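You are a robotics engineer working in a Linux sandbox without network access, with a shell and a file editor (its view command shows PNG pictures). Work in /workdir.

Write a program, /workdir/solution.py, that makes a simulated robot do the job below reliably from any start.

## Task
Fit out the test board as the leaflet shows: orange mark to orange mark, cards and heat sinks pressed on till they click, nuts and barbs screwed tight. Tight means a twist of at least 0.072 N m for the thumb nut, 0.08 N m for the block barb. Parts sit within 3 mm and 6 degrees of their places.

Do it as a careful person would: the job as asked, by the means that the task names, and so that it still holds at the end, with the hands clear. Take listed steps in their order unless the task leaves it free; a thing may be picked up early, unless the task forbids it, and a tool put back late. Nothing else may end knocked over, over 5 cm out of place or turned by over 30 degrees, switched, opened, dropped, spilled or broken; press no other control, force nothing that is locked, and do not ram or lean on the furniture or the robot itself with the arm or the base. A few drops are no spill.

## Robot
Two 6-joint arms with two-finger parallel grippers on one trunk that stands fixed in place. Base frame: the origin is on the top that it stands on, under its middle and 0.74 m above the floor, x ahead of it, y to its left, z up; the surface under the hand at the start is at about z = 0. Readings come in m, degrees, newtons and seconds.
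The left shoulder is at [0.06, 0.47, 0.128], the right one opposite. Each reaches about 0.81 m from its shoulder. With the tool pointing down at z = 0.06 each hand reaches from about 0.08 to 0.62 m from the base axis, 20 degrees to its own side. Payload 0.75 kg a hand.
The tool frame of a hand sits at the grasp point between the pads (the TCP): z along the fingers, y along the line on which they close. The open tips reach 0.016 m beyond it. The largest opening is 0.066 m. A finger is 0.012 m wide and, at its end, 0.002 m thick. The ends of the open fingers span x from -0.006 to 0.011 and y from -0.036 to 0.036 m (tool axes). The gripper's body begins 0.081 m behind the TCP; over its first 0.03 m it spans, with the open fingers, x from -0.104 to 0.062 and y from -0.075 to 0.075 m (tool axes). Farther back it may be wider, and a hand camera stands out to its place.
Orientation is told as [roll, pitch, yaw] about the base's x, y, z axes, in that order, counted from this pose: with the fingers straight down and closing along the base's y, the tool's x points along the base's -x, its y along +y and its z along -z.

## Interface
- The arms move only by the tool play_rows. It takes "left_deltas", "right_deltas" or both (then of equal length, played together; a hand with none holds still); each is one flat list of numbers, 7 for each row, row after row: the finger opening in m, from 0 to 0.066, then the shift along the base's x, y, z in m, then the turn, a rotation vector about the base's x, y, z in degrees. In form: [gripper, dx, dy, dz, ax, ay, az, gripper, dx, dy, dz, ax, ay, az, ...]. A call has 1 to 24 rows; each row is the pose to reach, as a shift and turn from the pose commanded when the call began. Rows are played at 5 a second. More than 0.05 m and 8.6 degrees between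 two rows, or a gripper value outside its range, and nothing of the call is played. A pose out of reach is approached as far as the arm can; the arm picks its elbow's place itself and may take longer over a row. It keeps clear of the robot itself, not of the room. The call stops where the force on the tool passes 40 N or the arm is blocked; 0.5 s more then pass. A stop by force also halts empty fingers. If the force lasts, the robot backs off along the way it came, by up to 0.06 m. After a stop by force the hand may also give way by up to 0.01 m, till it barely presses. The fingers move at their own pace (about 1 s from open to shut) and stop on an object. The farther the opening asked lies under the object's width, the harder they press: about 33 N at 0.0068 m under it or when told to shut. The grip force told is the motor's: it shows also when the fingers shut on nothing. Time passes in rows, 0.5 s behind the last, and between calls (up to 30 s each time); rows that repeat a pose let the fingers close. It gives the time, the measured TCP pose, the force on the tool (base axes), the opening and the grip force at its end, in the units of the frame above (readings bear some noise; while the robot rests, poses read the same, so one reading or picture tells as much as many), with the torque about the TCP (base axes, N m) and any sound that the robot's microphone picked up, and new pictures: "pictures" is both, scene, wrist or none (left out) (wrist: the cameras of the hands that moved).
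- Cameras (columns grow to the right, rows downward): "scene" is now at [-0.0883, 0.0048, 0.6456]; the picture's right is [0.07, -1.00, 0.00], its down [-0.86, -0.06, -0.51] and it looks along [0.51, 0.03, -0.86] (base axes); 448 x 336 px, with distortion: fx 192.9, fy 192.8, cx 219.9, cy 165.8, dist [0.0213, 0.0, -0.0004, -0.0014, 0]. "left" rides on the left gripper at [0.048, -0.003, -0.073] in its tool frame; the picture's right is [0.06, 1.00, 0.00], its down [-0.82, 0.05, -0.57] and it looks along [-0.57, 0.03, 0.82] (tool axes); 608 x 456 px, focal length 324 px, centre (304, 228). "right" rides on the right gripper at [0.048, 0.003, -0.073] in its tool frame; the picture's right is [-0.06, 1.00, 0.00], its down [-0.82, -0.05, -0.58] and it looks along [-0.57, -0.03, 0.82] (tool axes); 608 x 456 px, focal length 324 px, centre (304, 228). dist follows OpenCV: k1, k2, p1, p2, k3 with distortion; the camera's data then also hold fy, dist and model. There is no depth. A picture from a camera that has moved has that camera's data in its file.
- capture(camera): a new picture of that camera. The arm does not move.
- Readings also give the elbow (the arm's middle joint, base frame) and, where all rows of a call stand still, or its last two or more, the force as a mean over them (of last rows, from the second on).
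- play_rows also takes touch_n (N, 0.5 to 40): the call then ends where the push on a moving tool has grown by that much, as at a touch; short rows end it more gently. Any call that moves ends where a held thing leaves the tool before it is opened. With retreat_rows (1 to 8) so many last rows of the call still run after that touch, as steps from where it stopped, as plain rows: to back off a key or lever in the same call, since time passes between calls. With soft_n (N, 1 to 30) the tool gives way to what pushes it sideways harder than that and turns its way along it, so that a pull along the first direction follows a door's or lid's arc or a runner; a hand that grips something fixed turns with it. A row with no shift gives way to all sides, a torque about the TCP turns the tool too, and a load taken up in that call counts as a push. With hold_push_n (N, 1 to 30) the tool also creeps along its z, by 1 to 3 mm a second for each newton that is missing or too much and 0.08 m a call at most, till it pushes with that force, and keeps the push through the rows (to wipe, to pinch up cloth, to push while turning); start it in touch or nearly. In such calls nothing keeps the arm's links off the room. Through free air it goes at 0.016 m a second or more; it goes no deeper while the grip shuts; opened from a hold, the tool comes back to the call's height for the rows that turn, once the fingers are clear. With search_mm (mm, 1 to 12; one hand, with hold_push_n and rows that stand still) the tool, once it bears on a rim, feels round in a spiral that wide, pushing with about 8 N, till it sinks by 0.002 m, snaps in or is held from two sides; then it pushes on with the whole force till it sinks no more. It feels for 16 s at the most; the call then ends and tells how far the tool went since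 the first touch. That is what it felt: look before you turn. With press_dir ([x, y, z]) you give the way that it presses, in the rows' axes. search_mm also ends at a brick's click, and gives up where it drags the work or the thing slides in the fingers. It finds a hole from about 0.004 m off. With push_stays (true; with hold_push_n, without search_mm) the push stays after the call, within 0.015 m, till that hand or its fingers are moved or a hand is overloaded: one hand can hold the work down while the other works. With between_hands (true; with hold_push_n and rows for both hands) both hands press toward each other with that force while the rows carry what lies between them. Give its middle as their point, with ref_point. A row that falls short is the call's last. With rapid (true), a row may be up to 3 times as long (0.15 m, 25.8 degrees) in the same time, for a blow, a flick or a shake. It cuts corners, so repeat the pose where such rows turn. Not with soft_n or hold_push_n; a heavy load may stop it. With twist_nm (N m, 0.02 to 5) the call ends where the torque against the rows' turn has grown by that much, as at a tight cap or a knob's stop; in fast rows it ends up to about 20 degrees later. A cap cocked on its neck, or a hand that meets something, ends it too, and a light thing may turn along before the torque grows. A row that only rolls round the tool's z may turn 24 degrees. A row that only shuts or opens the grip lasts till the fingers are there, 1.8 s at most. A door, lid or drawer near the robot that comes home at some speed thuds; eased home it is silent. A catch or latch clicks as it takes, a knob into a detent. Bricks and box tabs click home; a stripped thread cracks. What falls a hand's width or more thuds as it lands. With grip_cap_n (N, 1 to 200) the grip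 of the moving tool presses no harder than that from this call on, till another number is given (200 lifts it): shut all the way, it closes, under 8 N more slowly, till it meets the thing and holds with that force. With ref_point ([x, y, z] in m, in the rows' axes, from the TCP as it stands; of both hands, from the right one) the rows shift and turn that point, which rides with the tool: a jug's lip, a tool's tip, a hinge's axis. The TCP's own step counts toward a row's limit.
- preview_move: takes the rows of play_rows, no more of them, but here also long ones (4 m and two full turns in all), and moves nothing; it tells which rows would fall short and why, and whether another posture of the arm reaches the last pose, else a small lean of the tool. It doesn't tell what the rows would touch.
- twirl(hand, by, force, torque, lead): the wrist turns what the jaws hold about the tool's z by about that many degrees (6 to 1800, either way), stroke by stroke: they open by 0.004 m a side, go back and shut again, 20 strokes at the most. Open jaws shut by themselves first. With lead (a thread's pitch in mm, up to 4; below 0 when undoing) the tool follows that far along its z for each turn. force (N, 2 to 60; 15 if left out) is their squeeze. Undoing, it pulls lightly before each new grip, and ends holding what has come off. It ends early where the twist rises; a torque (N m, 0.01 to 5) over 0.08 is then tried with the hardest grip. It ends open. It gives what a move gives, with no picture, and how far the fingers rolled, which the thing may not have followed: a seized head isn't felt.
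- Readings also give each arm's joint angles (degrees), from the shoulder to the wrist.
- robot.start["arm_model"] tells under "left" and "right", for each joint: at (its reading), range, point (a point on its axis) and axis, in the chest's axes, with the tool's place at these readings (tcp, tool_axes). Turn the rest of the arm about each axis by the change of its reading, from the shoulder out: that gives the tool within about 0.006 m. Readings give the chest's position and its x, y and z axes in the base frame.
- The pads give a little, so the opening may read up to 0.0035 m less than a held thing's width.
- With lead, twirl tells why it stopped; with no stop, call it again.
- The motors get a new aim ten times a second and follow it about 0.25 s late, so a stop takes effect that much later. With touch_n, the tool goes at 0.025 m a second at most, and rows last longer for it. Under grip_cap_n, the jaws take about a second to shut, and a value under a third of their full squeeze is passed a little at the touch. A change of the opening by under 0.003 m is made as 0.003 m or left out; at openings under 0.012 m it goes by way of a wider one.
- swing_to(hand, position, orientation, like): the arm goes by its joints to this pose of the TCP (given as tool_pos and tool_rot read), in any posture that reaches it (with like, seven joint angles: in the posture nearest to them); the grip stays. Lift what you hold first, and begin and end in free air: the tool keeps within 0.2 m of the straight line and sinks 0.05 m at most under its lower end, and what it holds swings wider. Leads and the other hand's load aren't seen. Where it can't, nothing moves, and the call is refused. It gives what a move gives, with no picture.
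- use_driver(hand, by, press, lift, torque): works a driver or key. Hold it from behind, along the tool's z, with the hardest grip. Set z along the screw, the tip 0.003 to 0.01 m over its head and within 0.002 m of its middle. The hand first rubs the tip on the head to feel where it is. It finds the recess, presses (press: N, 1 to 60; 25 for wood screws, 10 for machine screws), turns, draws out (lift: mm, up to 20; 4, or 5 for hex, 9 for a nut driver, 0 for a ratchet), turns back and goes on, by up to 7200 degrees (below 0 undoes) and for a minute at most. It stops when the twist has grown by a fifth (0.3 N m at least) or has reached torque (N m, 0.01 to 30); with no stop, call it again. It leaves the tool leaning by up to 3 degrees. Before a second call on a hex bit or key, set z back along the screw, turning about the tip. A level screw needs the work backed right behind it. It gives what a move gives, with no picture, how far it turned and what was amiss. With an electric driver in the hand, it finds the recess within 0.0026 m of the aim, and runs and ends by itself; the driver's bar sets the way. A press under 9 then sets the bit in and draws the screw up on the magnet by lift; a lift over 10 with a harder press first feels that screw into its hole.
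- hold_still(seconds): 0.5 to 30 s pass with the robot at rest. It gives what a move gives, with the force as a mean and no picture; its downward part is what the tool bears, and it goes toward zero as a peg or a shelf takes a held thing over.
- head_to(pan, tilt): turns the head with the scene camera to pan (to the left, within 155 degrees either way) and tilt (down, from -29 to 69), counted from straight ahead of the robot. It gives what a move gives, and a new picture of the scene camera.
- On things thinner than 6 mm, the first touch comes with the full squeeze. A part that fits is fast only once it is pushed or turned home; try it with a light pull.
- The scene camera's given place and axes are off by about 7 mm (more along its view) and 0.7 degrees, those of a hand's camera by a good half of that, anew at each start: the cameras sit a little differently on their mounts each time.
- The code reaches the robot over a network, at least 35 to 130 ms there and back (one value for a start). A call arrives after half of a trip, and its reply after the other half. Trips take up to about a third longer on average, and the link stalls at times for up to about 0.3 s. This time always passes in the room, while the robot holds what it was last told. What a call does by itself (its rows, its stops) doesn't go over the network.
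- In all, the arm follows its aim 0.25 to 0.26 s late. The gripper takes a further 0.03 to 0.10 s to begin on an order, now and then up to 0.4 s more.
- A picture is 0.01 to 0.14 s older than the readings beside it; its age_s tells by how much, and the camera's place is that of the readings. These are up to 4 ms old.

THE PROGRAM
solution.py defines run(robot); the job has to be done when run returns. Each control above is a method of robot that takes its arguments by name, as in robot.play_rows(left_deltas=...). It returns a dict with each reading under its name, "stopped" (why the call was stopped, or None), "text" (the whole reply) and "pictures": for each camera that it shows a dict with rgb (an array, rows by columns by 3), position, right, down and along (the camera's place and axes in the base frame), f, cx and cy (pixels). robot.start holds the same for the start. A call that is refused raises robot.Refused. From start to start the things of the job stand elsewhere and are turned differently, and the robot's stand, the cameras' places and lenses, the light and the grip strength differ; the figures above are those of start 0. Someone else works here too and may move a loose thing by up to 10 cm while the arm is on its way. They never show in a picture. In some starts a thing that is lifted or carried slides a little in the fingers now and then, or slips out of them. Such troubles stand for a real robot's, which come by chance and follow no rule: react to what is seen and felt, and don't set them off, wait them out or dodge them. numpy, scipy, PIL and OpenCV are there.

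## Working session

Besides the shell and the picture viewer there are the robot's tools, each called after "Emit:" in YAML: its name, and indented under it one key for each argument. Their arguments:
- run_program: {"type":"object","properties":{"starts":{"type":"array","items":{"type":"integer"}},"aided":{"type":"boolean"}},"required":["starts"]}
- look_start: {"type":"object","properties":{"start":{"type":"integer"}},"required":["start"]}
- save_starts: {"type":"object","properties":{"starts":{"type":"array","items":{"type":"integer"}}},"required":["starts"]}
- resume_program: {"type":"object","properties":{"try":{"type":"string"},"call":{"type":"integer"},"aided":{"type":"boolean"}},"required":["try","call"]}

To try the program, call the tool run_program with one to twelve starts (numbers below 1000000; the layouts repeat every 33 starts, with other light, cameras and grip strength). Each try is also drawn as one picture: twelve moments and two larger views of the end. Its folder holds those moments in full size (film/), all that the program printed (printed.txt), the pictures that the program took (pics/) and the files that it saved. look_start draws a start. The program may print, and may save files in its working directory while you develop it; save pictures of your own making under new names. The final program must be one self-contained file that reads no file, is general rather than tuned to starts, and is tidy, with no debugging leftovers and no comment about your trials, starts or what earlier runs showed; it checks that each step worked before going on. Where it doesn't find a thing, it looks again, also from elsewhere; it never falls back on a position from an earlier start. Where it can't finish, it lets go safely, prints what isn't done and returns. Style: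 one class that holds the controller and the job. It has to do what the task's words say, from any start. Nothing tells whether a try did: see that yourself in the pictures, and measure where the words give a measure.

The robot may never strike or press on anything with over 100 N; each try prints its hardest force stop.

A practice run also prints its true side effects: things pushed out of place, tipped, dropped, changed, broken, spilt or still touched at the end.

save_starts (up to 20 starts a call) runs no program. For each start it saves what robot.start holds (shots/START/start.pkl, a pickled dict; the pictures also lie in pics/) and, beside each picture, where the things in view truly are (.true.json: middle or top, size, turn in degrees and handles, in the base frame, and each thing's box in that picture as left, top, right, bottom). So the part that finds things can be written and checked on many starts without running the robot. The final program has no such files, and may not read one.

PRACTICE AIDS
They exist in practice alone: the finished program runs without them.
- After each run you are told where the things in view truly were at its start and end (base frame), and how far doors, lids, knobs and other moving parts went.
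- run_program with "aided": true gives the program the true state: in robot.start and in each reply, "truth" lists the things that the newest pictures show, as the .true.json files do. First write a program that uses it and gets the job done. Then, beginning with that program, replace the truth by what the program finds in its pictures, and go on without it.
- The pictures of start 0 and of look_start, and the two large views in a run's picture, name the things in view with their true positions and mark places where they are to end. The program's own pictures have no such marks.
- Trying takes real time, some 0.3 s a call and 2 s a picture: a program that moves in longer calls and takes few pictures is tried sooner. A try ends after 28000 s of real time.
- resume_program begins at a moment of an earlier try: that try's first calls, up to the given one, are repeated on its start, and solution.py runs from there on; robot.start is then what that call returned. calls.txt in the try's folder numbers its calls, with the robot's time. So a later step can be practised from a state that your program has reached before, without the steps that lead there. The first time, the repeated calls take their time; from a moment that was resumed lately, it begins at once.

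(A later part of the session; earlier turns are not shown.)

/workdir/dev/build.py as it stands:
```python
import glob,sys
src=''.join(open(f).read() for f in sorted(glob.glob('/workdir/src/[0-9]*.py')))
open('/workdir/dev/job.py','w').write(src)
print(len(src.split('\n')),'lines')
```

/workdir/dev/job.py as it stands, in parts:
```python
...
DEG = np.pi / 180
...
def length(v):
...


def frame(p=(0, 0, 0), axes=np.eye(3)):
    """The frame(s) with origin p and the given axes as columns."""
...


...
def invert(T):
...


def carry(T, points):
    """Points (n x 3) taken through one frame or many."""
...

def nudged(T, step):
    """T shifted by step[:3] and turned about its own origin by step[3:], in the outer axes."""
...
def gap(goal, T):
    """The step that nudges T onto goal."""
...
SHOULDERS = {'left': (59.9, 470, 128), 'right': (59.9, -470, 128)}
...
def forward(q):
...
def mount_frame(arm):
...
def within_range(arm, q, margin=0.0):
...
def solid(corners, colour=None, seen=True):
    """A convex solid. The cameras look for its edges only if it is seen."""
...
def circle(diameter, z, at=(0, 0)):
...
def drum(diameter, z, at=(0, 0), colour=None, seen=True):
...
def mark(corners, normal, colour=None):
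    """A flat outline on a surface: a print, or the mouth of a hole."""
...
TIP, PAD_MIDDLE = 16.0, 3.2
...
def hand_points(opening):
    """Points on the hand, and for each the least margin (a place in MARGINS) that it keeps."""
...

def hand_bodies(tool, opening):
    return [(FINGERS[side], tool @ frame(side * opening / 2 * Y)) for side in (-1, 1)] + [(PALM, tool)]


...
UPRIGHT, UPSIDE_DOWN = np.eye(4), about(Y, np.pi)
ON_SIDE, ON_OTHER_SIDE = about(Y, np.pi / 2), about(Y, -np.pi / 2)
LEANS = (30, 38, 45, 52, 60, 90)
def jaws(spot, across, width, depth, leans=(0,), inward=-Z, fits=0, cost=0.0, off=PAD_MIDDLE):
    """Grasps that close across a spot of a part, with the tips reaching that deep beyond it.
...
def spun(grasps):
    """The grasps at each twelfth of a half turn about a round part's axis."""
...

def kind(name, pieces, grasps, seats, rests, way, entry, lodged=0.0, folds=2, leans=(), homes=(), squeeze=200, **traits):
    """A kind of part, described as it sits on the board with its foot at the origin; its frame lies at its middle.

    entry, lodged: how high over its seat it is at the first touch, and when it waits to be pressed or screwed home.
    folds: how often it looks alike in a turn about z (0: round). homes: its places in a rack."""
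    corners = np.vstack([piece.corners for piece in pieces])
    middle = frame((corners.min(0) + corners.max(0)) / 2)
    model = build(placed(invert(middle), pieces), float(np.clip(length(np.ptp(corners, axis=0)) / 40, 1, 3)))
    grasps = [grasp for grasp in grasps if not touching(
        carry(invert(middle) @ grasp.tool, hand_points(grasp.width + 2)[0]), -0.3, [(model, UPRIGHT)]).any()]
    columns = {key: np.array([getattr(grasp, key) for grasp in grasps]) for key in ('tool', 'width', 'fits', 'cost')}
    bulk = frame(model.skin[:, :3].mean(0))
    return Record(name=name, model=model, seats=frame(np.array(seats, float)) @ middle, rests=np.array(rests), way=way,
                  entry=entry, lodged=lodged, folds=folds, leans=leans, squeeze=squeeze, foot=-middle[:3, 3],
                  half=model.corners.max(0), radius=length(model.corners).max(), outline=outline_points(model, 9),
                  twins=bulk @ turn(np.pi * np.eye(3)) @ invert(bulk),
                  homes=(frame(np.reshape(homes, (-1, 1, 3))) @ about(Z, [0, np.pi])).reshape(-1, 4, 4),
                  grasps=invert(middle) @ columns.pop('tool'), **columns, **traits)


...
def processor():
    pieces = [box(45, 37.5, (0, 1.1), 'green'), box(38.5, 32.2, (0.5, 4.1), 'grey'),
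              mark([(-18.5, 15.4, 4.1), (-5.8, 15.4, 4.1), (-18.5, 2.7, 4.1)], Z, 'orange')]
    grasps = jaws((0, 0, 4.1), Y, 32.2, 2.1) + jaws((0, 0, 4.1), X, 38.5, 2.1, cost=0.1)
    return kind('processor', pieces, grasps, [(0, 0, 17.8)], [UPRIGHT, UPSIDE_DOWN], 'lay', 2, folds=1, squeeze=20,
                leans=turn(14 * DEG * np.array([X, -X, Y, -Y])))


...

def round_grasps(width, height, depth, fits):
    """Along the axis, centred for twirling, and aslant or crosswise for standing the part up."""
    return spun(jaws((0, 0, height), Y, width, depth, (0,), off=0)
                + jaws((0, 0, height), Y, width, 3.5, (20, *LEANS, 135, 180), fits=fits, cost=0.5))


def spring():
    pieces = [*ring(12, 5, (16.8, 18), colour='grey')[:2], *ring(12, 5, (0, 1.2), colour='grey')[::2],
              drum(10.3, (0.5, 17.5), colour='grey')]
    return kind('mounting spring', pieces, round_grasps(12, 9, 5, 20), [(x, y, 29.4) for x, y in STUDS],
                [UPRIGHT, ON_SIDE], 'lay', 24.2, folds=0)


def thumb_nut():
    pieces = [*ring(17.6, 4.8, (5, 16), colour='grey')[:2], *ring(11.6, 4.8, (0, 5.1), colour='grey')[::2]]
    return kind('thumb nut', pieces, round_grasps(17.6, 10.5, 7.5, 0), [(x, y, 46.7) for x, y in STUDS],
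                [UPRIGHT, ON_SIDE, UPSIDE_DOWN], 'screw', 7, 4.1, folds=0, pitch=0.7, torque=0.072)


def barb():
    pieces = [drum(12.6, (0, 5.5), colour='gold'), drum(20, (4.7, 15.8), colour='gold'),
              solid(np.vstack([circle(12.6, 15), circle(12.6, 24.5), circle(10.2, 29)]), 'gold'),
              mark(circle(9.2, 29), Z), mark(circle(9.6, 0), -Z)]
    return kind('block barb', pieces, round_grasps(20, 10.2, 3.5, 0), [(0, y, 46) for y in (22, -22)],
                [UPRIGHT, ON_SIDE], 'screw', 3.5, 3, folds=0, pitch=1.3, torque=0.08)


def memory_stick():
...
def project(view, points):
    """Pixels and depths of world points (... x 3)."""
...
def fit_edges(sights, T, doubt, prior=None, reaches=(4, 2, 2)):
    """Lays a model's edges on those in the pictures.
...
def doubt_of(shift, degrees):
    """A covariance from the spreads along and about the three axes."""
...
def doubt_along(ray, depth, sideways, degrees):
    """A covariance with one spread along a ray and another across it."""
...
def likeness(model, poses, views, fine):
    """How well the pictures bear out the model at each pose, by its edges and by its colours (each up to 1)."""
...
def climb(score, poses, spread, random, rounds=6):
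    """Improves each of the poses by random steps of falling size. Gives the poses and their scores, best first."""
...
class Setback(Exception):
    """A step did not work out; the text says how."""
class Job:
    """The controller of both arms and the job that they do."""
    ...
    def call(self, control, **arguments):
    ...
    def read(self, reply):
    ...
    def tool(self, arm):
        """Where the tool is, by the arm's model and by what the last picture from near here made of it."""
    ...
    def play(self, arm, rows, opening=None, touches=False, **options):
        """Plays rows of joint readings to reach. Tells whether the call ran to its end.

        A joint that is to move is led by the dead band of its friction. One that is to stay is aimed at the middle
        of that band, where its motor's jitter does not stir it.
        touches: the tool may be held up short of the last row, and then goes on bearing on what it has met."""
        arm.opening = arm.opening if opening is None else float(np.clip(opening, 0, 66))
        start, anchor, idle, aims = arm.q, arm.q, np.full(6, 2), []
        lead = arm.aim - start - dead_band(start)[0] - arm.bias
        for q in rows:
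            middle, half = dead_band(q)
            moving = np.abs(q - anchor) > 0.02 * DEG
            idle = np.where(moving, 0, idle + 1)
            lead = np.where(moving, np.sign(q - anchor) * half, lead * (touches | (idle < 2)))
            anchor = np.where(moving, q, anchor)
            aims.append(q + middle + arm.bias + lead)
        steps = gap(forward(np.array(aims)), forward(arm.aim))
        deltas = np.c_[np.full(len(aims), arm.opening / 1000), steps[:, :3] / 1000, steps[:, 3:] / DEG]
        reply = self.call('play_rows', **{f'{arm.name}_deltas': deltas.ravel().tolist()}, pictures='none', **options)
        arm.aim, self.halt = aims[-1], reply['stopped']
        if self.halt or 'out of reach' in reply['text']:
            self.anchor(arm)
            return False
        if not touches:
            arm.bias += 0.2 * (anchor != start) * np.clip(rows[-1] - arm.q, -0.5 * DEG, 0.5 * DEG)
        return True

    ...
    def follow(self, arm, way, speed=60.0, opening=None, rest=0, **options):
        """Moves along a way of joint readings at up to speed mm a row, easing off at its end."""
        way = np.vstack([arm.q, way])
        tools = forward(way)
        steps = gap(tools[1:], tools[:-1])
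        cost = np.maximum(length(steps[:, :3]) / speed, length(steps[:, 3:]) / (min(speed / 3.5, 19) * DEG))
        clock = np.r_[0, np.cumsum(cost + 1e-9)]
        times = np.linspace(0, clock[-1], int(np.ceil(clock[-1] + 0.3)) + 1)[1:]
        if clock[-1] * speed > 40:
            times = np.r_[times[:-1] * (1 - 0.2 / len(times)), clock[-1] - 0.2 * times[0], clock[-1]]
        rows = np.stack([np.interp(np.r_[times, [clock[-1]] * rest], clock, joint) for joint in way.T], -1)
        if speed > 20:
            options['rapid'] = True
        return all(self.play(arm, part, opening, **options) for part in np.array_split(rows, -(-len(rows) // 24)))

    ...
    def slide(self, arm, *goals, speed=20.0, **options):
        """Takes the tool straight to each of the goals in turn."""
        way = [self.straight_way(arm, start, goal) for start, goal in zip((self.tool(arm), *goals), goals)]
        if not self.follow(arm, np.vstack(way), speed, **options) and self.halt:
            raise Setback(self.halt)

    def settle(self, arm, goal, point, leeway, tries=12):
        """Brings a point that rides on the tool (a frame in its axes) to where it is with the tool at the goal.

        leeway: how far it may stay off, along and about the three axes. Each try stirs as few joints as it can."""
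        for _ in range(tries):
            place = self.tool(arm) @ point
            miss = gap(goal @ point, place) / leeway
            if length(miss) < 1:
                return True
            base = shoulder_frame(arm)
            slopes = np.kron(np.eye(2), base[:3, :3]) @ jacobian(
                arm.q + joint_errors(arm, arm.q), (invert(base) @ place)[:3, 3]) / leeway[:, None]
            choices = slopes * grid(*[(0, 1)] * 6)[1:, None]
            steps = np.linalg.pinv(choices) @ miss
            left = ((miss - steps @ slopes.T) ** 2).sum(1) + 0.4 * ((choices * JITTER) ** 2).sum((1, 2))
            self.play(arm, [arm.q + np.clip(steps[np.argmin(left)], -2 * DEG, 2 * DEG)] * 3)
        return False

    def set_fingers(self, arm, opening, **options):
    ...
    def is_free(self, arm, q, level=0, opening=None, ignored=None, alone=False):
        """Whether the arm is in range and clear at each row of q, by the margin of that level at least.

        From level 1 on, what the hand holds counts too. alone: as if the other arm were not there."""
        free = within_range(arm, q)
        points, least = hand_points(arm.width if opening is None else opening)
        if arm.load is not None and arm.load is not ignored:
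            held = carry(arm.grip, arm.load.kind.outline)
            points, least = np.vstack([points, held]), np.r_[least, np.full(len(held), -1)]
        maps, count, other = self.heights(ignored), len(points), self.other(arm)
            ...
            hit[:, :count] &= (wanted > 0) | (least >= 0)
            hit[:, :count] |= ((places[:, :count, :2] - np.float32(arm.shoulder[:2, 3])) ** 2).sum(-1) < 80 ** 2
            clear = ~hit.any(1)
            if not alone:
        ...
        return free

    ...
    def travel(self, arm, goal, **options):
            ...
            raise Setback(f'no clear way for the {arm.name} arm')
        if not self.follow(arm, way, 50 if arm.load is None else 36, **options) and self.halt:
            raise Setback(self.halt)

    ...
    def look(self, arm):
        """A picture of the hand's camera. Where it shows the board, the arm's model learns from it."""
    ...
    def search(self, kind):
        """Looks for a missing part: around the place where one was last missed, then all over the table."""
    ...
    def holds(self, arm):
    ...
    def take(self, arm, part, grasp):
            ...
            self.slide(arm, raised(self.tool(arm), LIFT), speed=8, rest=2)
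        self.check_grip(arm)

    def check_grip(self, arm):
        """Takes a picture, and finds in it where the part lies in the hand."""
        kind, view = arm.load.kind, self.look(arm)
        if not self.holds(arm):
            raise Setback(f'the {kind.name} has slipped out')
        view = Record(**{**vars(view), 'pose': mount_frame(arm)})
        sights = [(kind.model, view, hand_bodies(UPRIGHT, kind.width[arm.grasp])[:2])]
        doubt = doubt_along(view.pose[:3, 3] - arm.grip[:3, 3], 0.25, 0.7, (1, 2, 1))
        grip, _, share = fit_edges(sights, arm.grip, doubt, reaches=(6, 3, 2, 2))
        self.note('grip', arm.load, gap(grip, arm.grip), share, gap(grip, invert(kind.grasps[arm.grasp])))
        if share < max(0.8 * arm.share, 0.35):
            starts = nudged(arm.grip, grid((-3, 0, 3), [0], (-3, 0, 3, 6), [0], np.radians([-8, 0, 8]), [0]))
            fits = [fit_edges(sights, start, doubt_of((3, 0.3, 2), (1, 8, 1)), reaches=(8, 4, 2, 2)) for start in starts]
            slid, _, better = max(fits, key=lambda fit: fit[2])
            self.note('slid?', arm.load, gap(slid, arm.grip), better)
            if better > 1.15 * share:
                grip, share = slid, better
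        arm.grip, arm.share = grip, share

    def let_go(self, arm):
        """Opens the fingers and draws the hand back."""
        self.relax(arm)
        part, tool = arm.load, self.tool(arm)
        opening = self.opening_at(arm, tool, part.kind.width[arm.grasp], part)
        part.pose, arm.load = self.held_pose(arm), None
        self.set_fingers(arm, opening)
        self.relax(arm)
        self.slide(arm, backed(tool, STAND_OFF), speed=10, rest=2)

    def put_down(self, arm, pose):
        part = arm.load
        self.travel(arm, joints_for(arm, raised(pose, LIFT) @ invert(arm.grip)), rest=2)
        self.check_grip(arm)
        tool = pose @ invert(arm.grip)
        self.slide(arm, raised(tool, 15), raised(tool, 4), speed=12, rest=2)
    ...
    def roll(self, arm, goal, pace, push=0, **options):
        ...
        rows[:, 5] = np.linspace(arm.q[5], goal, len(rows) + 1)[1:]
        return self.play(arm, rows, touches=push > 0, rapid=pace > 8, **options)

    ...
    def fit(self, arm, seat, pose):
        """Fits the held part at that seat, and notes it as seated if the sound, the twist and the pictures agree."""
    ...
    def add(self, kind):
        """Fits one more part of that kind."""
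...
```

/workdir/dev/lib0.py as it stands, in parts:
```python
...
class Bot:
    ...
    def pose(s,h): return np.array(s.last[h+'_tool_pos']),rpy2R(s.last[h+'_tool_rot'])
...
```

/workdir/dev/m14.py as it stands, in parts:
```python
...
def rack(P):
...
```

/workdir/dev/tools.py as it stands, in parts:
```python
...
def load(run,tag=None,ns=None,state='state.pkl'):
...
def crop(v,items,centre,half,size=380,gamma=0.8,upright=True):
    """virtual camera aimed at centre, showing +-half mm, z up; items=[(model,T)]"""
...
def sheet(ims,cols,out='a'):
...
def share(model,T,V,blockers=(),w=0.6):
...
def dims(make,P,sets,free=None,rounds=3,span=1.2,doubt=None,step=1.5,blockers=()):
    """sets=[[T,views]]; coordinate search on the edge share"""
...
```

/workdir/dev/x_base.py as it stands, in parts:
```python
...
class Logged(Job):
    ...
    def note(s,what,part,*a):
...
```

View /workdir/v/a.png

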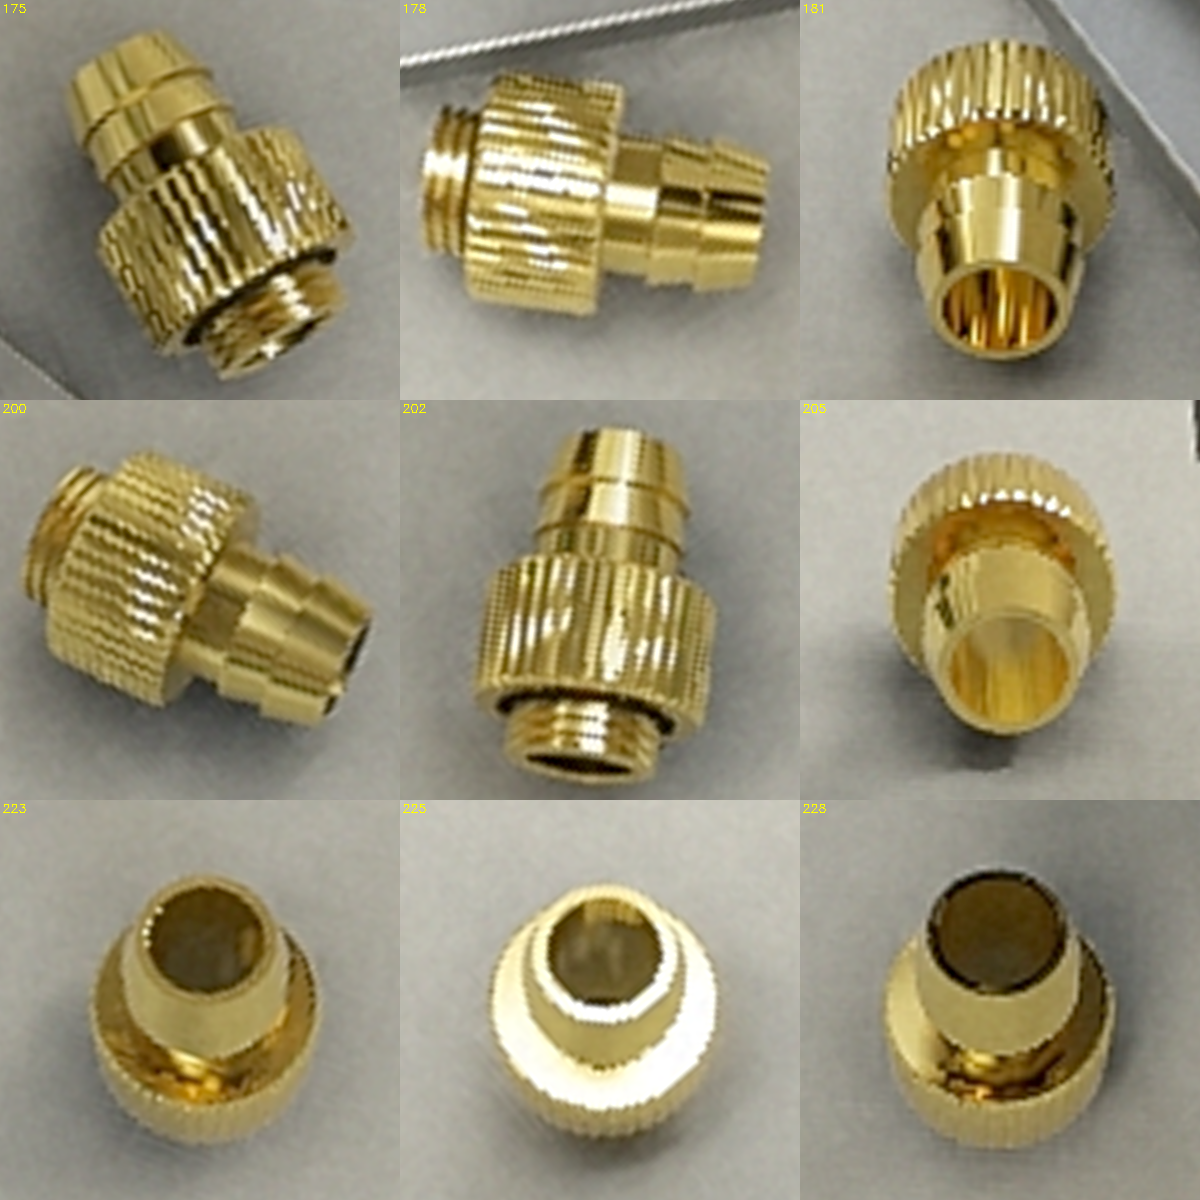

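```bash
cd /workdir/dev && cat > b1.py <<'EOF'
from tools import *
K=KIND['block barb']; sets=[]
for run,groups in (('022_start7',[(175,178,181),(200,202,205),(223,225,228)]),):
    for ns in groups:
        V,st=load(run,ns=ns); T=min([p for n,p,s in V[-1].parts if n==K.name],key=lambda p:length(project(V[-1],p[:3,3])[0]-(304,150)))
        sets.append([T@frame(K.foot),V])
for run,ns in (('022_start7',(189,191,234,237)),('022_start1',(232,))):
  for n in ns:
    V,st=load(run,ns=[n]); v=V[0]; T=v.tool@invert(K.grasps[v.load[1]]); T=fit_edges([(K.model,v,v.blockers)],T,doubt_along(v.pose[:3,3]-T[:3,3],0.25,0.7,2))[0]
    sets.append([T@frame(K.foot),V])
def make(P):
    cone=lambda a,z0,b,z1:solid(np.vstack([circle(a,z0),circle(b,z1)]),'gold')
    return [drum(P.d1,(0,P.z1+.8),colour='gold'),drum(P.d,(P.z1,P.z2),colour='gold'),drum(P.dn,(P.z2-1,P.z3+1),colour='gold'),cone(P.d3,P.z3,P.d4,P.z4+.2),cone(P.d3,P.z4,P.d4,P.h),mark(circle(P.hole,P.h),Z),mark(circle(P.hole2,0),-Z)]
P=dict(d1=12.6,z1=4.7,d=20,z2=15.8,dn=11,z3=20,d3=12.8,z4=24.5,d4=10.6,h=29,hole=9,hole2=9.6)
print([round(share(K.model,s[0]@frame(-K.foot),s[1],lambda v:v.blockers),2) for s in sets])
P,m=dims(make,P,sets,doubt=doubt_of(0.3,1.5),step=1,span=0.9,blockers=lambda v:v.blockers)
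sheet([crop(v,[(m,T)],(T@frame(14.5*Z))[:3,3],20,300) for T,V in sets for v in V],4)
EOF
time python3 b1.py
```

```text
[np.float64(0.41), np.float64(0.39), np.float64(0.39), np.float64(0.4), np.float64(0.42), np.float64(0.47), np.float64(0.37), np.float64(0.35)]
{'d1': 12.22, 'z1': 4.64, 'd': 19.51, 'z2': 15.92, 'dn': 11.53, 'z3': 19.81, 'd3': 13.37, 'z4': 23.87, 'd4': 10.92, 'h': 28.96, 'hole': 9.11, 'hole2': 9.83} share [np.float64(0.48), np.float64(0.46), np.float64(0.48), np.float64(0.56), np.float64(0.55), np.float64(0.46), np.float64(0.39), np.float64(0.5)]
real	0m19.617s
user	0m37.768s
sys	0m0.168s
```

View /workdir/v/a.png

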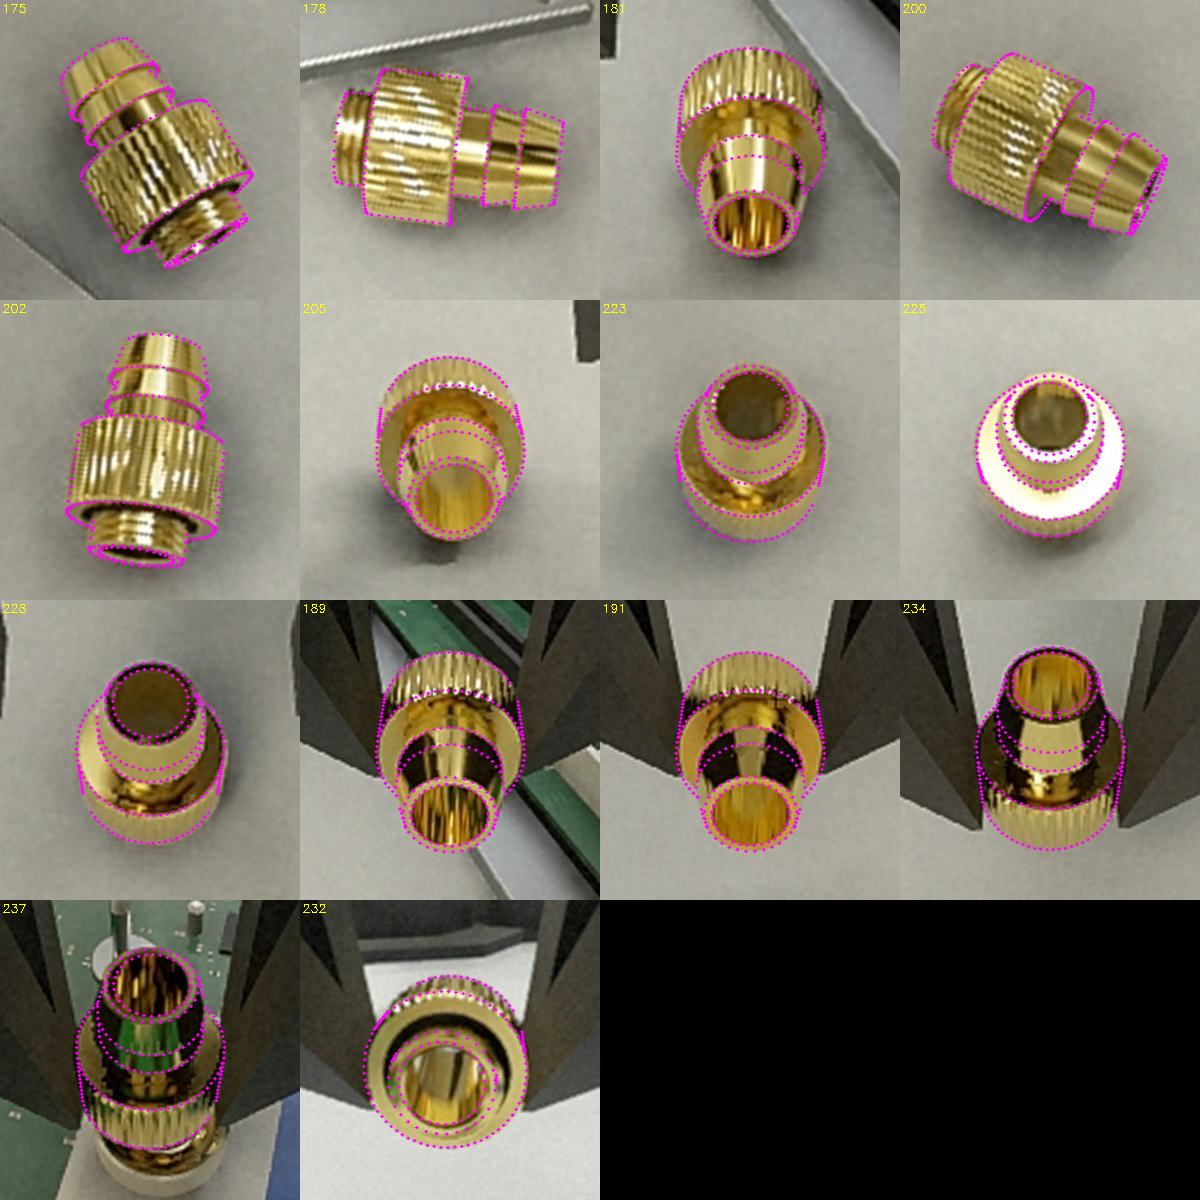

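```bash
cd /workdir && cat > dev/ed.py <<'EOF'
import re,glob
def sub(old,new,count=1):
    hits=[f for f in glob.glob('/workdir/src/*.py') if old in open(f).read()]
    assert len(hits)==1,(len(hits),old[:80]); s=open(hits[0]).read(); assert s.count(old)==count,(s.count(old),old[:80]); open(hits[0],'w').write(s.replace(old,new))
def put(name,new):
    """replaces a whole def (method or function) by new text"""
    hits=[]
    for f in glob.glob('/workdir/src/*.py'):
        s=open(f).read(); m=re.search(r'^( *)def %s\(.*?(?=\n\n+\1(?:def |# -----|class |[A-Z_]+(?:, [A-Z_]+)* = |# )|\n\n\ndef |\n*\Z)'%name,s,re.S|re.M)
        if m and len(m.group(1))==len(new.lstrip('\n'))-len(new.lstrip()): hits.append((f,s,m))
    assert len(hits)==1,(name,len(hits)); f,s,m=hits[0]; open(f,'w').write(s[:m.start()]+new.strip('\n')+s[m.end():])
EOF
cp -r src src_bak1 && cd dev && python3 - <<'EOF'
from ed import *
put('barb','''
def barb():
    pieces = [drum(12.4, (0, 5.5), colour='gold'), drum(19.6, (4.7, 15.9), colour='gold'),
              drum(11.5, (15, 20.8), colour='gold'), mark(circle(9.1, 29), Z), mark(circle(9.5, 0), -Z),
              *[solid(np.vstack([circle(13.3, low), circle(10.9, high)]), 'gold') for low, high in ((19.8, 24.2), (24, 29))]]
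    return kind('block barb', pieces, round_grasps(19.6, 29, 10.2, 3.5, 0), [(0, y, 46) for y in (22, -22)],
                [UPRIGHT, ON_SIDE], 'screw', 3.5, 3, folds=0, rounds=0, pitch=1.3, torque=0.08)
''')
put('round_grasps','''
def round_grasps(width, height, level, depth, fits):
    """Along the axis, centred for twirling; aslant or crosswise for standing the part up; by its ends for carrying it."""
    by_ends = [grasp for x in (-1, 1) for grasp in jaws((0, 0, height / 2), Z, height, 3.5, (0, 25), x * X, -1, 2)]
    return by_ends + spun(jaws((0, 0, level), Y, width, depth, (0,), off=0)
                          + jaws((0, 0, level), Y, width, 3.5, (20, *LEANS, 135, 180), fits=fits, cost=0.5))
''')
sub("round_grasps(12, 9, 5, 20)","round_grasps(12, 18, 9, 5, 20)")
sub("round_grasps(17.6, 10.5, 7.5, 0)","round_grasps(17.6, 16, 10.5, 7.5, 0)")
sub("def kind(name, pieces, grasps, seats, rests, way, entry, lodged=0.0, folds=2, leans=(), homes=(), squeeze=200, **traits):",
    "def kind(name, pieces, grasps, seats, rests, way, entry, lodged=0.0, folds=2, leans=(), homes=(), squeeze=200,\n         rounds=4, **traits):")
sub("homes: its places in a rack.\"\"\"","homes: its places in a rack.\n    rounds: how many stretches of a spiral it may be led along to find its way in.\"\"\"")
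sub("entry=entry, lodged=lodged, folds=folds, leans=leans, squeeze=squeeze, foot=-middle[:3, 3],","entry=entry, lodged=lodged, folds=folds, leans=leans, squeeze=squeeze, rounds=rounds, foot=-middle[:3, 3],")
sub("folds=1, squeeze=20,\n","folds=1, squeeze=20,\n                rounds=2,")
sub("rounds=2,                leans","rounds=2, leans")
# controller
sub("""        steps = gap(forward(np.array(aims)), forward(arm.aim))
        deltas = np.c_[np.full(len(aims), arm.opening / 1000), steps[:, :3] / 1000, steps[:, 3:] / DEG]
        reply = self.call('play_rows', **{f'{arm.name}_deltas': deltas.ravel().tolist()}, pictures='none', **options)
        arm.aim, self.halt = aims[-1], reply['stopped']
        if self.halt or 'out of reach' in reply['text']:
""","""        tools = forward(np.array([arm.aim, *aims]))
        steps, strides = gap(tools[1:], tools[0]), gap(tools[1:], tools[:-1])
        if length(strides[:, :3]).max() > 48 or length(strides[:, 3:]).max() > 8.2 * DEG:
            options['rapid'] = True
        deltas = np.c_[np.full(len(aims), arm.opening / 1000), steps[:, :3] / 1000, steps[:, 3:] / DEG]
        reply = self.call('play_rows', **{f'{arm.name}_deltas': deltas.ravel().tolist()}, pictures='none', **options)
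        arm.aim, self.halt = aims[-1], reply['stopped'] or 'out of reach' in reply['text'] and 'a pose is out of reach'
        if self.halt:
""")
sub("""        if speed > 20:
            options['rapid'] = True
""","")
sub("speed, **options) and self.halt:\n","speed, **options):\n")
sub("else 36, **options) and self.halt:","else 36, **options):")
sub("""            self.play(arm, [arm.q + np.clip(steps[np.argmin(left)], -2 * DEG, 2 * DEG)] * 3)
        return False
""","""            if not self.play(arm, [arm.q + np.clip(steps[np.argmin(left)], -2 * DEG, 2 * DEG)] * 3):
                raise Setback(self.halt)
""")
sub("""            if length(miss) < 1:
                return True
""","""            if length(miss) < 1:
                return
""")
sub("def settle(self, arm, goal, point, leeway, tries=12):","def settle(self, arm, goal, point, leeway, tries=5):")
sub("return self.play(arm, rows, touches=push > 0, rapid=pace > 8, **options)","return self.play(arm, rows, touches=push > 0, **options)")
sub("""        free = within_range(arm, q)
        points""","""        free = within_range(arm, q)
        free[free] = off_own_body(arm, q[free])
        points""")
sub("""            hit[:, :count] |= ((places[:, :count, :2] - np.float32(arm.shoulder[:2, 3])) ** 2).sum(-1) < 80 ** 2
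""","")
sub('''def hand_bodies(tool, opening):''','''def off_own_body(arm, q):
    """Whether the robot, going by its readings, lets the hand be that near to the arm's foot and to the mast."""
    tools, clear = frame(SHOULDERS[arm.name]) @ forward(q), np.ones(len(q), bool)
    for axis, below, above in ((SHOULDERS[arm.name][:2], 121, 80), ((0, 0), 62, 40)):
        near = length(tools[:, :2, 3] - axis) < below + 190
        points = carry(np.float32(tools[near]), np.float32(hand_points(66)[0][::3]))
        clear[near] &= (length(points[..., :2] - axis) > np.where(points[..., 2] < 115, below, above)).all(1)
    return clear


def hand_bodies(tool, opening):''')
put('check_grip','''
    def check_grip(self, arm):
        """Takes a picture, and finds in it where the part lies in the hand."""
        view = self.look(arm)
        if not self.holds(arm):
            raise Setback(f'the {arm.load.kind.name} has slipped out')
        grip, share = self.grip_in(view, arm)
        self.note('grip', arm.load, gap(grip, arm.grip), share, gap(grip, invert(arm.load.kind.grasps[arm.grasp])))
        arm.grip, arm.share = grip, share

    def grip_in(self, view, arm):
        """The held part's frame in the tool's, and how well the picture bears it out. It may have slid or swung."""
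        kind, down = arm.load.kind, -view.tool[2, :3] * (1, 0, 1)
        fingers = hand_bodies(UPRIGHT, kind.width[arm.grasp])[:2]
        view = Record(rgb=view.rgb, f=view.f, centre=view.centre, pose=mount_frame(arm), blockers=fingers)

        def score(poses, fine):
            edges, tints = likeness(kind.model, poses, [view], fine)
            return edges + 0.5 * tints

        def fitted(start, doubt):
            return fit_edges([(kind.model, view, fingers)], start, doubt, reaches=(6, 3, 2, 2))[::2]

        loose = doubt_along(view.pose[:3, 3] - arm.grip[:3, 3], 0.25, 0.7, (1, 2, 1))
        grip, share = fitted(arm.grip, doubt_along(down, 1, 0.3, (1, 2, 1)) if arm.share else loose)
        pads, roll = frame((PAD_MIDDLE, 0, TIP - 5)), 10 * (kind.width[arm.grasp] > 2 * kind.half.min() + 5)
        steps = self.random.normal(size=(3000, 6)) * np.r_[0.7, 0.2, 0.7, np.radians([roll + 1, 9, 1])]
        steps[:, :3] += self.random.normal(1.5, 3, (3000, 1)) * down
        poses = nudged(pads, steps) @ invert(pads) @ arm.grip
        poses = climb(score, poses[np.argsort(-score(poses, 0))[:6]], np.r_[0.4, 0.2, 0.4, [2 * DEG] * 3], self.random, 4)[0]
        moved, better = max((fitted(pose, loose) for pose in poses[:4]), key=lambda fit: fit[1])
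        self.note('  other', None, gap(moved, grip), better, share)
        return (moved, better) if better > 1.15 * share + 0.04 else (grip, share)
''')
EOF
python3 build.py && cat > e11.py <<'EOF'
from tools import *
# grip_in benchmark: from the logged prior, and from a prior that is wrong by a slide or a swing
j=Job.__new__(Job); j.random=np.random.default_rng(0); j.note=lambda *a:None; R=np.random.default_rng(1); res={}
for d in sorted(glob.glob('/workdir/runs/02[2-4]_*')):
    run=os.path.basename(d)
    try: V,st=load(run)
    except Exception as e: continue
    seen=set()
    for v in V:
        if not v.load: seen=set(); continue
        name,g,grip=v.load; K=KIND[name]
        if len(seen)>=3: continue
        first=not seen; seen.add(v.n)
        if name=='block barb': g+=12; grip=invert(K.grasps[g]) if 1 else grip
        elif not K.folds: g+=12
        arm=Record(**{**vars(v.arm),'load':Record(kind=K),'grasp':g,'grip':grip,'share':0 if first else 0.5}); t=time.time()
        base,share=j.grip_in(v,arm); dt=time.time()-t
        foot=lambda T:(T@frame(K.foot))[:3,3]
        down=-v.tool[2,:3]*(1,0,1); pads=frame((PAD_MIDDLE,0,TIP-5)); out=[]
        for step in (np.r_[-2*down,0,0,0],np.r_[-5*down,0,0,0],np.r_[0,0,0,0,8*DEG,0],np.r_[0,0,0,0,-18*DEG,0]):
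            arm.grip=nudged(pads,step)@invert(pads)@base; arm.share=0.5; got,sh=j.grip_in(v,arm)
            out.append('%.1f/%.0f'%(length(foot(got)-foot(base)),np.degrees(np.arccos(min(1,got[:3,2]@base[:3,2])) if not K.folds else length(gap(got,base)[3:]))))
        gg=gap(base,grip); print(run,v.n,name[:12],'share %.2f'%share,'moved',gg[:3].round(1),(gg[3:]/DEG).round(),' '.join(out),'%.2fs'%dt)
EOF
python3 -c "
from tools import *
K=KIND['thumb nut']; print(len(K.grasps),K.width[:14])"; python3 e11.py | cut -c1-140
```

```text
2243 lines
468 [16.  16.  16.  16.  16.  16.  16.  16.  16.  16.  16.  16.  17.6 17.6]
022_start0 161 processor share 0.65 moved [0.1 0.1 0.2] [-0.  0.  0.] 0.0/0 0.9/2 0.0/0 0.3/0 0.11s
022_start0 164 processor share 0.54 moved [ 0.2 -0.1 -0.6] [-1.  0. -0.] 0.1/0 1.0/3 0.1/0 1.1/5 0.08s
022_start0 190 water block share 0.44 moved [ 0.5 -0.  -0.5] [ 0. -0.  0.] 0.0/0 0.0/0 0.0/0 0.0/0 0.16s
022_start0 193 water block share 0.43 moved [ 0.1  0.1 -0.1] [0. 0. 0.] 0.0/0 0.0/0 0.0/0 0.0/0 0.09s
022_start0 232 mounting spr share 0.58 moved [-0.2 -0.1 -0.2] [0. 1. 0.] 0.7/0 1.5/0 0.3/0 2.0/6 0.09s
022_start0 235 mounting spr share 0.64 moved [ 0.5 -0.  -1. ] [-0.  0.  0.] 0.5/0 1.0/0 2.2/7 2.3/7 0.07s
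022_start0 462 thumb nut share 0.55 moved [0.1 0.  0.5] [-0.  5. -0.] 0.6/0 0.3/1 1.0/4 4.7/15 0.09s
022_start0 464 thumb nut share 0.57 moved [-0.7  0.1  1.2] [-0. -0. -0.] 0.1/0 0.4/0 1.1/4 4.4/16 0.07s
022_start0 487 thumb nut share 0.49 moved [ 0.5 -0.   0.4] [ 0.  4. -0.] 0.1/0 0.4/1 0.2/1 2.8/18 0.07s
022_start0 490 thumb nut share 0.50 moved [-0.7  0.1  0.3] [ 1. -2. -0.] 0.3/1 1.0/1 0.4/0 1.8/12 0.07s
022_start1 114 processor share 0.70 moved [ 0.7  0.  -0.2] [ 2.  0. -0.] 0.1/0 0.0/0 0.1/0 0.1/0 0.08s
022_start1 118 processor share 0.47 moved [ 0.4 -0.2 -0.4] [-1.  2.  0.] 1.7/1 2.9/6 1.4/2 1.3/6 0.08s
022_start1 154 water block share 0.39 moved [-0.4  0.  -0.6] [ 0. -0. -0.] 0.1/0 0.1/0 0.3/1 0.2/0 0.09s
022_start1 157 water block share 0.46 moved [-0.1  0.  -0.1] [ 0. -0.  0.] 0.0/0 0.2/1 0.2/1 0.1/0 0.09s
022_start1 202 thumb nut share 0.54 moved [ 0.6 -0.1  0.2] [-0.  1.  0.] 0.3/0 1.3/0 0.7/0 0.5/0 0.07s
022_start1 204 thumb nut share 0.52 moved [0.  0.1 0.2] [-0.  0.  0.] 0.2/0 0.5/0 0.6/0 2.6/6 0.07s
022_start1 232 block barb share 0.51 moved [-0.8 -0.1  0.5] [-0. -2. -1.] 1.6/5 0.6/1 1.5/5 0.9/1 0.11s
022_start1 234 block barb share 0.44 moved [-0.6 -0.1  0.4] [ 0. -2.  0.] 1.1/5 1.2/5 1.4/5 1.1/5 0.07s
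022_start1 259 narrow heat  share 0.74 moved [-0.6 -0.1  0.6] [0. 1. 0.] 0.2/0 0.2/0 0.2/0 0.1/0 0.12s
022_start1 262 narrow heat  share 0.68 moved [-0.1  0.   0.1] [-0.  0. -0.] 0.0/0 0.0/0 0.0/0 0.4/1 0.08s
022_start12 117 memory stick share 0.46 moved [ 0.2 -0.2 -0.8] [-0. -0. -0.] 0.4/0 4.7/0 4.3/9 0.4/0 0.09s
022_start12 120 memory stick share 0.44 moved [ 0.5  0.1 -1.1] [0. 1. 0.] 2.4/1 4.6/2 3.3/7 1.8/2 0.07s
022_start12 136 memory stick share 0.42 moved [ 0.1  0.  -0.3] [-0.  0. -0.] 2.2/1 4.7/2 3.1/7 0.2/0 0.07s
022_start12 168 memory stick share 0.45 moved [-0.2  0.2 -0.1] [ 0. -0.  0.] 0.9/0 6.5/1 1.5/1 1.4/1 0.07s
022_start12 171 memory stick share 0.43 moved [ 0.9 -0.2 -1.5] [-1.  1. -0.] 2.5/1 2.1/2 3.6/8 1.8/1 0.07s
022_start12 221 graphics car share 0.43 moved [0.2 0.1 2.5] [ 7. -7.  4.] 0.7/1 1.5/4 8.8/7 7.9/14 0.09s
022_start12 224 graphics car share 0.51 moved [-1.8 -0.3  1.1] [ 1. -4. -1.] 0.1/0 0.2/0 10.7/10 1.2/1 0.07s
022_start12 232 graphics car share 0.56 moved [-0.1 -0.   0. ] [ 0. -0. -0.] 0.0/0 0.4/0 5.3/9 6.5/5 0.07s
022_start12 242 graphics car share 0.48 moved [ 0.2 -0.1  0. ] [-1.  1.  0.] 0.4/0 0.5/0 12.2/10 8.0/9 0.07s
022_start12 252 graphics car share 0.55 moved [-0.1  0.1 -0.2] [-0. -1. -0.] 0.9/1 2.8/1 2.8/2 6.6/6 0.07s
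022_start12 262 graphics car share 0.60 moved [-0.1 -0.   0.2] [-0. -0. -0.] 0.1/0 0.1/0 2.0/0 0.1/0 0.07s
022_start12 272 graphics car share 0.65 moved [-0.1 -0.1  0.3] [-0. -0. -0.] 0.2/0 0.1/0 14.6/12 3.6/1 0.07s
022_start12 282 graphics car share 0.62 moved [-0.  -0.1  0.1] [ 0. -0.  0.] 0.0/0 15.0/13 12.9/12 6.5/6 0.07s
022_start12 292 graphics car share 0.51 moved [ 0.1 -0.1  0.8] [2. 1. 1.] 6.6/21 2.3/1 5.9/19 5.8/19 0.07s
022_start20 154 long heat si share 0.43 moved [ 0.3 -0.  -0.2] [-0.  1.  0.] 0.1/0 0.2/0 0.2/0 5.8/17 0.13s
022_start20 157 long heat si share 0.45 moved [-0.   0.1 -0.4] [-0.  0. -0.] 0.0/0 0.1/0 0.0/0 4.5/12 0.08s
022_start20 196 memory stick share 0.43 moved [ 0.8  0.1 -0.2] [0. 1. 0.] 0.9/1 6.1/1 4.5/9 1.9/1 0.07s
022_start20 199 memory stick share 0.44 moved [ 0.3 -0.1 -0.6] [-0.  1. -0.] 0.1/0 5.4/1 3.7/8 0.6/1 0.06s
022_start4 168 long heat si share 0.35 moved [-0.3 -0.1  1. ] [ 2. -1.  0.] 0.3/0 3.7/3 0.8/7 6.5/25 0.09s
022_start4 172 long heat si share 0.35 moved [-0.1 -0.1 -0.2] [ 2.  1. -0.] 0.1/0 4.0/2 0.5/0 2.5/16 0.08s
022_start4 210 square heat  share 0.78 moved [-0.1  0.   0.3] [-0. -0. -0.] 2.0/2 3.5/15 1.0/8 4.9/18 0.14s
022_start4 212 square heat  share 0.75 moved [-0.   0.1  0.1] [-0.  0. -0.] 2.1/1 3.6/15 1.4/8 4.6/16 0.09s
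022_start4 232 square heat  share 0.63 moved [-0.8 -0.   0. ] [0. 0. 0.] 0.0/0 0.0/0 0.0/0 0.1/1 0.10s
022_start4 235 square heat  share 0.52 moved [ 0.1 -0.  -0.1] [ 0. -1. -0.] 0.0/0 0.3/0 0.0/0 0.1/0 0.10s
022_start4 279 narrow heat  share 0.46 moved [-0.3 -0.   0.1] [-0. -1.  0.] 5.9/8 4.6/12 0.0/0 2.8/12 0.08s
022_start4 281 narrow heat  share 0.41 moved [-0.1 -0.   0.1] [-1. -1. -0.] 0.4/3 2.9/13 0.1/0 2.6/11 0.08s
022_start4 301 narrow heat  share 0.61 moved [-0.7 -0.   0.1] [-0.  0.  0.] 0.1/0 0.0/0 0.1/0 0.4/1 0.08s
022_start4 304 narrow heat  share 0.45 moved [ 0.2  0.  -0.4] [-1. -0.  0.] 0.1/0 0.5/0 0.1/0 2.7/8 0.08s
022_start4 311 narrow heat  share 0.46 moved [ 0.  -0.  -0.1] [-0. -0. -0.] 0.0/0 0.5/1 0.5/4 3.6/11 0.08s
022_start4 439 graphics car share 0.66 moved [ 0.5 -0.3  0.5] [ 0. -0.  0.] 1.7/2 1.7/2 2.1/0 1.6/1 0.06s
022_start4 442 graphics car share 0.72 moved [-0.4 -0.2 -0.5] [ 0.  1. -0.] 0.4/0 0.7/0 2.3/1 4.9/4 0.07s
022_start7 113 processor share 0.67 moved [0.3 0.1 0. ] [-1. -0.  0.] 0.1/0 0.1/0 0.1/0 0.7/3 0.07s
022_start7 116 processor share 0.51 moved [ 0.3 -0.2 -0.5] [-2.  2. -0.] 0.2/1 1.3/5 0.2/0 1.2/6 0.07s
022_start7 145 water block share 0.44 moved [ 0.  -0.  -0.8] [ 0. -0.  0.] 0.0/0 0.0/0 0.0/0 0.1/0 0.09s
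022_start7 148 water block share 0.44 moved [ 0.1 -0.1 -0.1] [-0. -0.  0.] 0.0/0 0.0/0 0.0/0 0.0/0 0.09s
022_start7 189 block barb share 0.53 moved [-0.  -0.   0.2] [ 0. -0.  0.] 0.4/0 0.3/0 0.2/0 0.0/0 0.08s
022_start7 191 block barb share 0.53 moved [0.  0.  0.5] [0. 0. 0.] 0.1/0 0.2/0 0.1/0 0.2/0 0.08s
022_start7 212 block barb share 0.43 moved [ 0.6 -0.1  0.4] [ 0.  1. -0.] 1.2/5 0.9/0 3.1/12 1.1/0 0.08s
022_start7 214 block barb share 0.53 moved [ 1.1 -0.  -0.1] [0. 1. 0.] 0.4/0 0.9/1 2.5/5 0.9/0 0.07s
022_start7 234 block barb share 0.52 moved [0.5 0.1 0. ] [-1. -0. -0.] 0.5/0 4.6/3 1.0/3 0.7/1 0.08s
022_start7 237 block barb share 0.41 moved [ 0.8 -0.  -0.5] [-0. -1.  0.] 1.1/0 3.5/3 1.7/4 0.1/0 0.07s
022_start7 244 block barb share 0.48 moved [ 0.8 -0.1  0. ] [ 0. -3.  0.] 1.0/0 0.8/0 0.9/3 8.3/14 0.08s
024_start0 17 long heat si share 0.42 moved [ 1.3 -0.1  0.1] [-1. -1. -0.] 0.5/2 0.6/2 0.8/1 2.3/18 0.09s
024_start0 20 long heat si share 0.48 moved [ 0.1 -0.1 -0.3] [0. 0. 0.] 0.0/0 0.8/1 0.7/1 0.8/1 0.09s
024_start0 25 long heat si share 0.49 moved [ 0.1 -0.   0. ] [0. 0. 0.] 0.0/0 0.0/0 0.4/1 0.4/1 0.09s
024_start1 20 water block share 0.39 moved [-0.5  0.1 -0.8] [ 0. -0. -0.] 0.1/0 0.9/1 0.3/1 0.0/0 0.09s
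024_start1 23 water block share 0.46 moved [-0.   0.  -0.1] [-0. -0.  0.] 0.0/0 0.0/0 0.0/0 0.0/0 0.09s
024_start1 30 water block share 0.46 moved [0. 0. 0.] [-0. -0.  0.] 0.0/0 0.0/0 0.1/0 0.0/0 0.09s
024_start1 112 mounting spr share 0.44 moved [-0.2 -0.1  0. ] [1. 0. 0.] 0.1/0 0.8/1 0.5/1 4.0/16 0.07s
024_start1 115 mounting spr share 0.48 moved [-0.6 -0.   0.9] [-0. -1.  0.] 0.3/0 0.8/0 0.6/1 4.9/19 0.07s
024_start1 122 mounting spr share 0.48 moved [-0.4 -0.1  1. ] [-0.  0.  0.] 0.1/0 1.7/0 0.6/2 4.6/18 0.07s
024_start1 217 thumb nut share 0.52 moved [ 0.4 -0.1  0.2] [ 0.  2. -0.] 0.1/0 0.4/1 0.3/1 3.3/18 0.07s
024_start1 220 thumb nut share 0.54 moved [-0.3 -0.1 -0.1] [-2. -1.  0.] 0.2/1 1.3/5 0.2/1 0.7/4 0.07s
024_start1 229 thumb nut share 0.51 moved [-0.1  0.   0. ] [-0.  1.  0.] 0.2/0 0.8/4 0.2/1 0.6/4 0.07s
024_start12 33 memory stick share 0.44 moved [-0.1  0.2 -0.4] [ 0. -0.  0.] 1.1/0 5.8/1 4.6/9 0.1/0 0.07s
024_start12 36 memory stick share 0.41 moved [ 0.9 -0.2 -1.4] [-0.  1. -0.] 2.2/1 4.9/1 3.0/7 1.3/2 0.07s
024_start12 43 memory stick share 0.42 moved [ 0.3 -0.  -0.7] [-0.  1.  0.] 2.3/1 4.6/2 3.2/7 0.4/0 0.07s
024_start12 396 memory stick share 0.45 moved [-0.1 -0.1 -0.3] [-0.  0. -0.] 0.3/0 4.6/1 1.6/1 0.3/1 0.07s
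024_start12 399 memory stick share 0.43 moved [ 0.5  0.1 -0.9] [0. 1. 0.] 2.4/1 4.8/2 3.3/7 2.3/1 0.07s
024_start12 406 memory stick share 0.43 moved [ 0.3 -0.  -0.4] [-0.  1. -0.] 2.0/1 4.5/2 3.2/7 0.6/1 0.07s
024_start12 507 square heat  share 0.51 moved [-0.1 -0.   0.9] [0. 0. 0.] 0.1/0 0.1/0 0.1/0 0.2/0 0.10s
024_start12 510 square heat  share 0.57 moved [-0.2  0.  -0. ] [ 2. -1.  1.] 0.0/0 0.0/0 0.0/0 0.1/1 0.10s
024_start12 516 square heat  share 0.54 moved [-0.  0.  0.] [-0.  0.  0.] 0.1/0 0.4/1 0.0/0 0.1/0 0.10s
024_start4 17 narrow heat  share 0.47 moved [-0.  -0.   0.5] [ 0. -1. -0.] 0.1/0 5.4/7 1.8/8 1.4/9 0.09s
024_start4 19 narrow heat  share 0.43 moved [ 0.1  0.1 -0.1] [-0. -0.  0.] 1.2/7 2.8/9 0.7/2 4.1/8 0.08s
024_start4 189 graphics car share 0.78 moved [-2.7  0.8 -0.1] [-1. -4.  0.] 0.4/0 0.4/0 2.3/0 15.7/18 0.08s
024_start4 191 graphics car share 0.72 moved [-0.2  0.1  0.8] [ 0. -1.  0.] 0.2/0 0.3/0 1.9/0 14.5/17 0.07s
024_start4 203 graphics car share 0.38 moved [-1.1 -0.1  0.2] [ 0. -1. -1.] 0.0/0 3.6/0 3.5/0 0.0/0 0.09s
024_start4 206 graphics car share 0.36 moved [-0.1 -0.   0.1] [-1.  0. -0.] 0.1/0 3.4/1 0.4/1 3.4/1 0.09s
024_start4 218 graphics car share 0.62 moved [-0.7  0.6 -0.8] [-1.  1. -0.] 0.4/0 0.7/0 1.7/1 14.4/16 0.07s
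024_start4 222 graphics car share 0.66 moved [-0.3  0.4  7.2] [-1.  1.  0.] 1.4/2 3.3/4 2.5/1 1.6/1 0.07s
024_start4 230 graphics car share 0.64 moved [-0.1  0.  -0.3] [-0.  4.  0.] 0.2/0 4.8/3 3.4/4 5.4/4 0.07s
024_start4 423 graphics car share 0.43 moved [ 0.6  0.5 -0.4] [ 1. -0. -0.] 0.2/1 3.6/2 8.5/7 0.5/1 0.08s
024_start4 425 graphics car share 0.50 moved [0.1 0.1 0.2] [ 0. -0. -0.] 1.7/0 2.1/0 2.2/0 0.3/0 0.08s
024_start4 439 graphics car share 0.64 moved [-1.4  1.4  0.8] [-2.  1. -1.] 0.4/0 0.4/0 2.9/0 1.2/1 0.07s
024_start4 443 graphics car share 0.69 moved [-0.1  0.  -0.3] [ 0.  1. -0.] 0.1/0 0.3/0 2.9/0 1.6/1 0.07s
024_start4 450 graphics car share 0.67 moved [-0.4  0.   0.2] [-0. -0. -0.] 0.1/0 1.3/1 3.0/0 0.3/0 0.07s
024_start7 19 water block share 0.43 moved [ 0.2  0.1 -0.4] [ 0. -0. -0.] 0.0/0 0.1/0 0.1/0 0.1/0 0.09s
024_start7 22 water block share 0.43 moved [ 0.   0.1 -0.2] [-0. -0. -0.] 0.0/0 0.0/0 0.0/0 0.0/0 0.09s
024_start7 27 water block share 0.43 moved [-0.1  0.1  0.1] [0. 0. 0.] 0.0/0 0.0/0 0.0/0 0.0/0 0.09s
024_start7 130 mounting spr share 0.42 moved [ 0.1 -0.1  0.3] [ 0. -1. -0.] 0.2/0 1.8/2 0.5/2 3.8/16 0.07s
024_start7 133 mounting spr share 0.37 moved [0.1 0.3 0.1] [0. 1. 0.] 0.6/1 0.5/2 0.7/2 2.2/1 0.07s
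024_start7 141 mounting spr share 0.37 moved [ 0.   0.  -0.2] [ 0. -0.  0.] 0.7/1 0.8/2 0.7/2 2.9/14 0.07s
024_start7 219 thumb nut share 0.51 moved [ 0.1  0.  -0. ] [-0.  1.  0.] 0.6/0 0.9/0 0.3/1 0.1/0 0.07s
024_start7 222 thumb nut share 0.54 moved [-0.4 -0.1  0.5] [-1.  0.  0.] 0.2/1 0.2/1 0.2/1 1.1/7 0.07s
024_start7 231 thumb nut share 0.50 moved [-0.4 -0.1  0. ] [-1.  2.  0.] 0.1/0 0.5/1 0.4/1 1.4/10 0.07s
```

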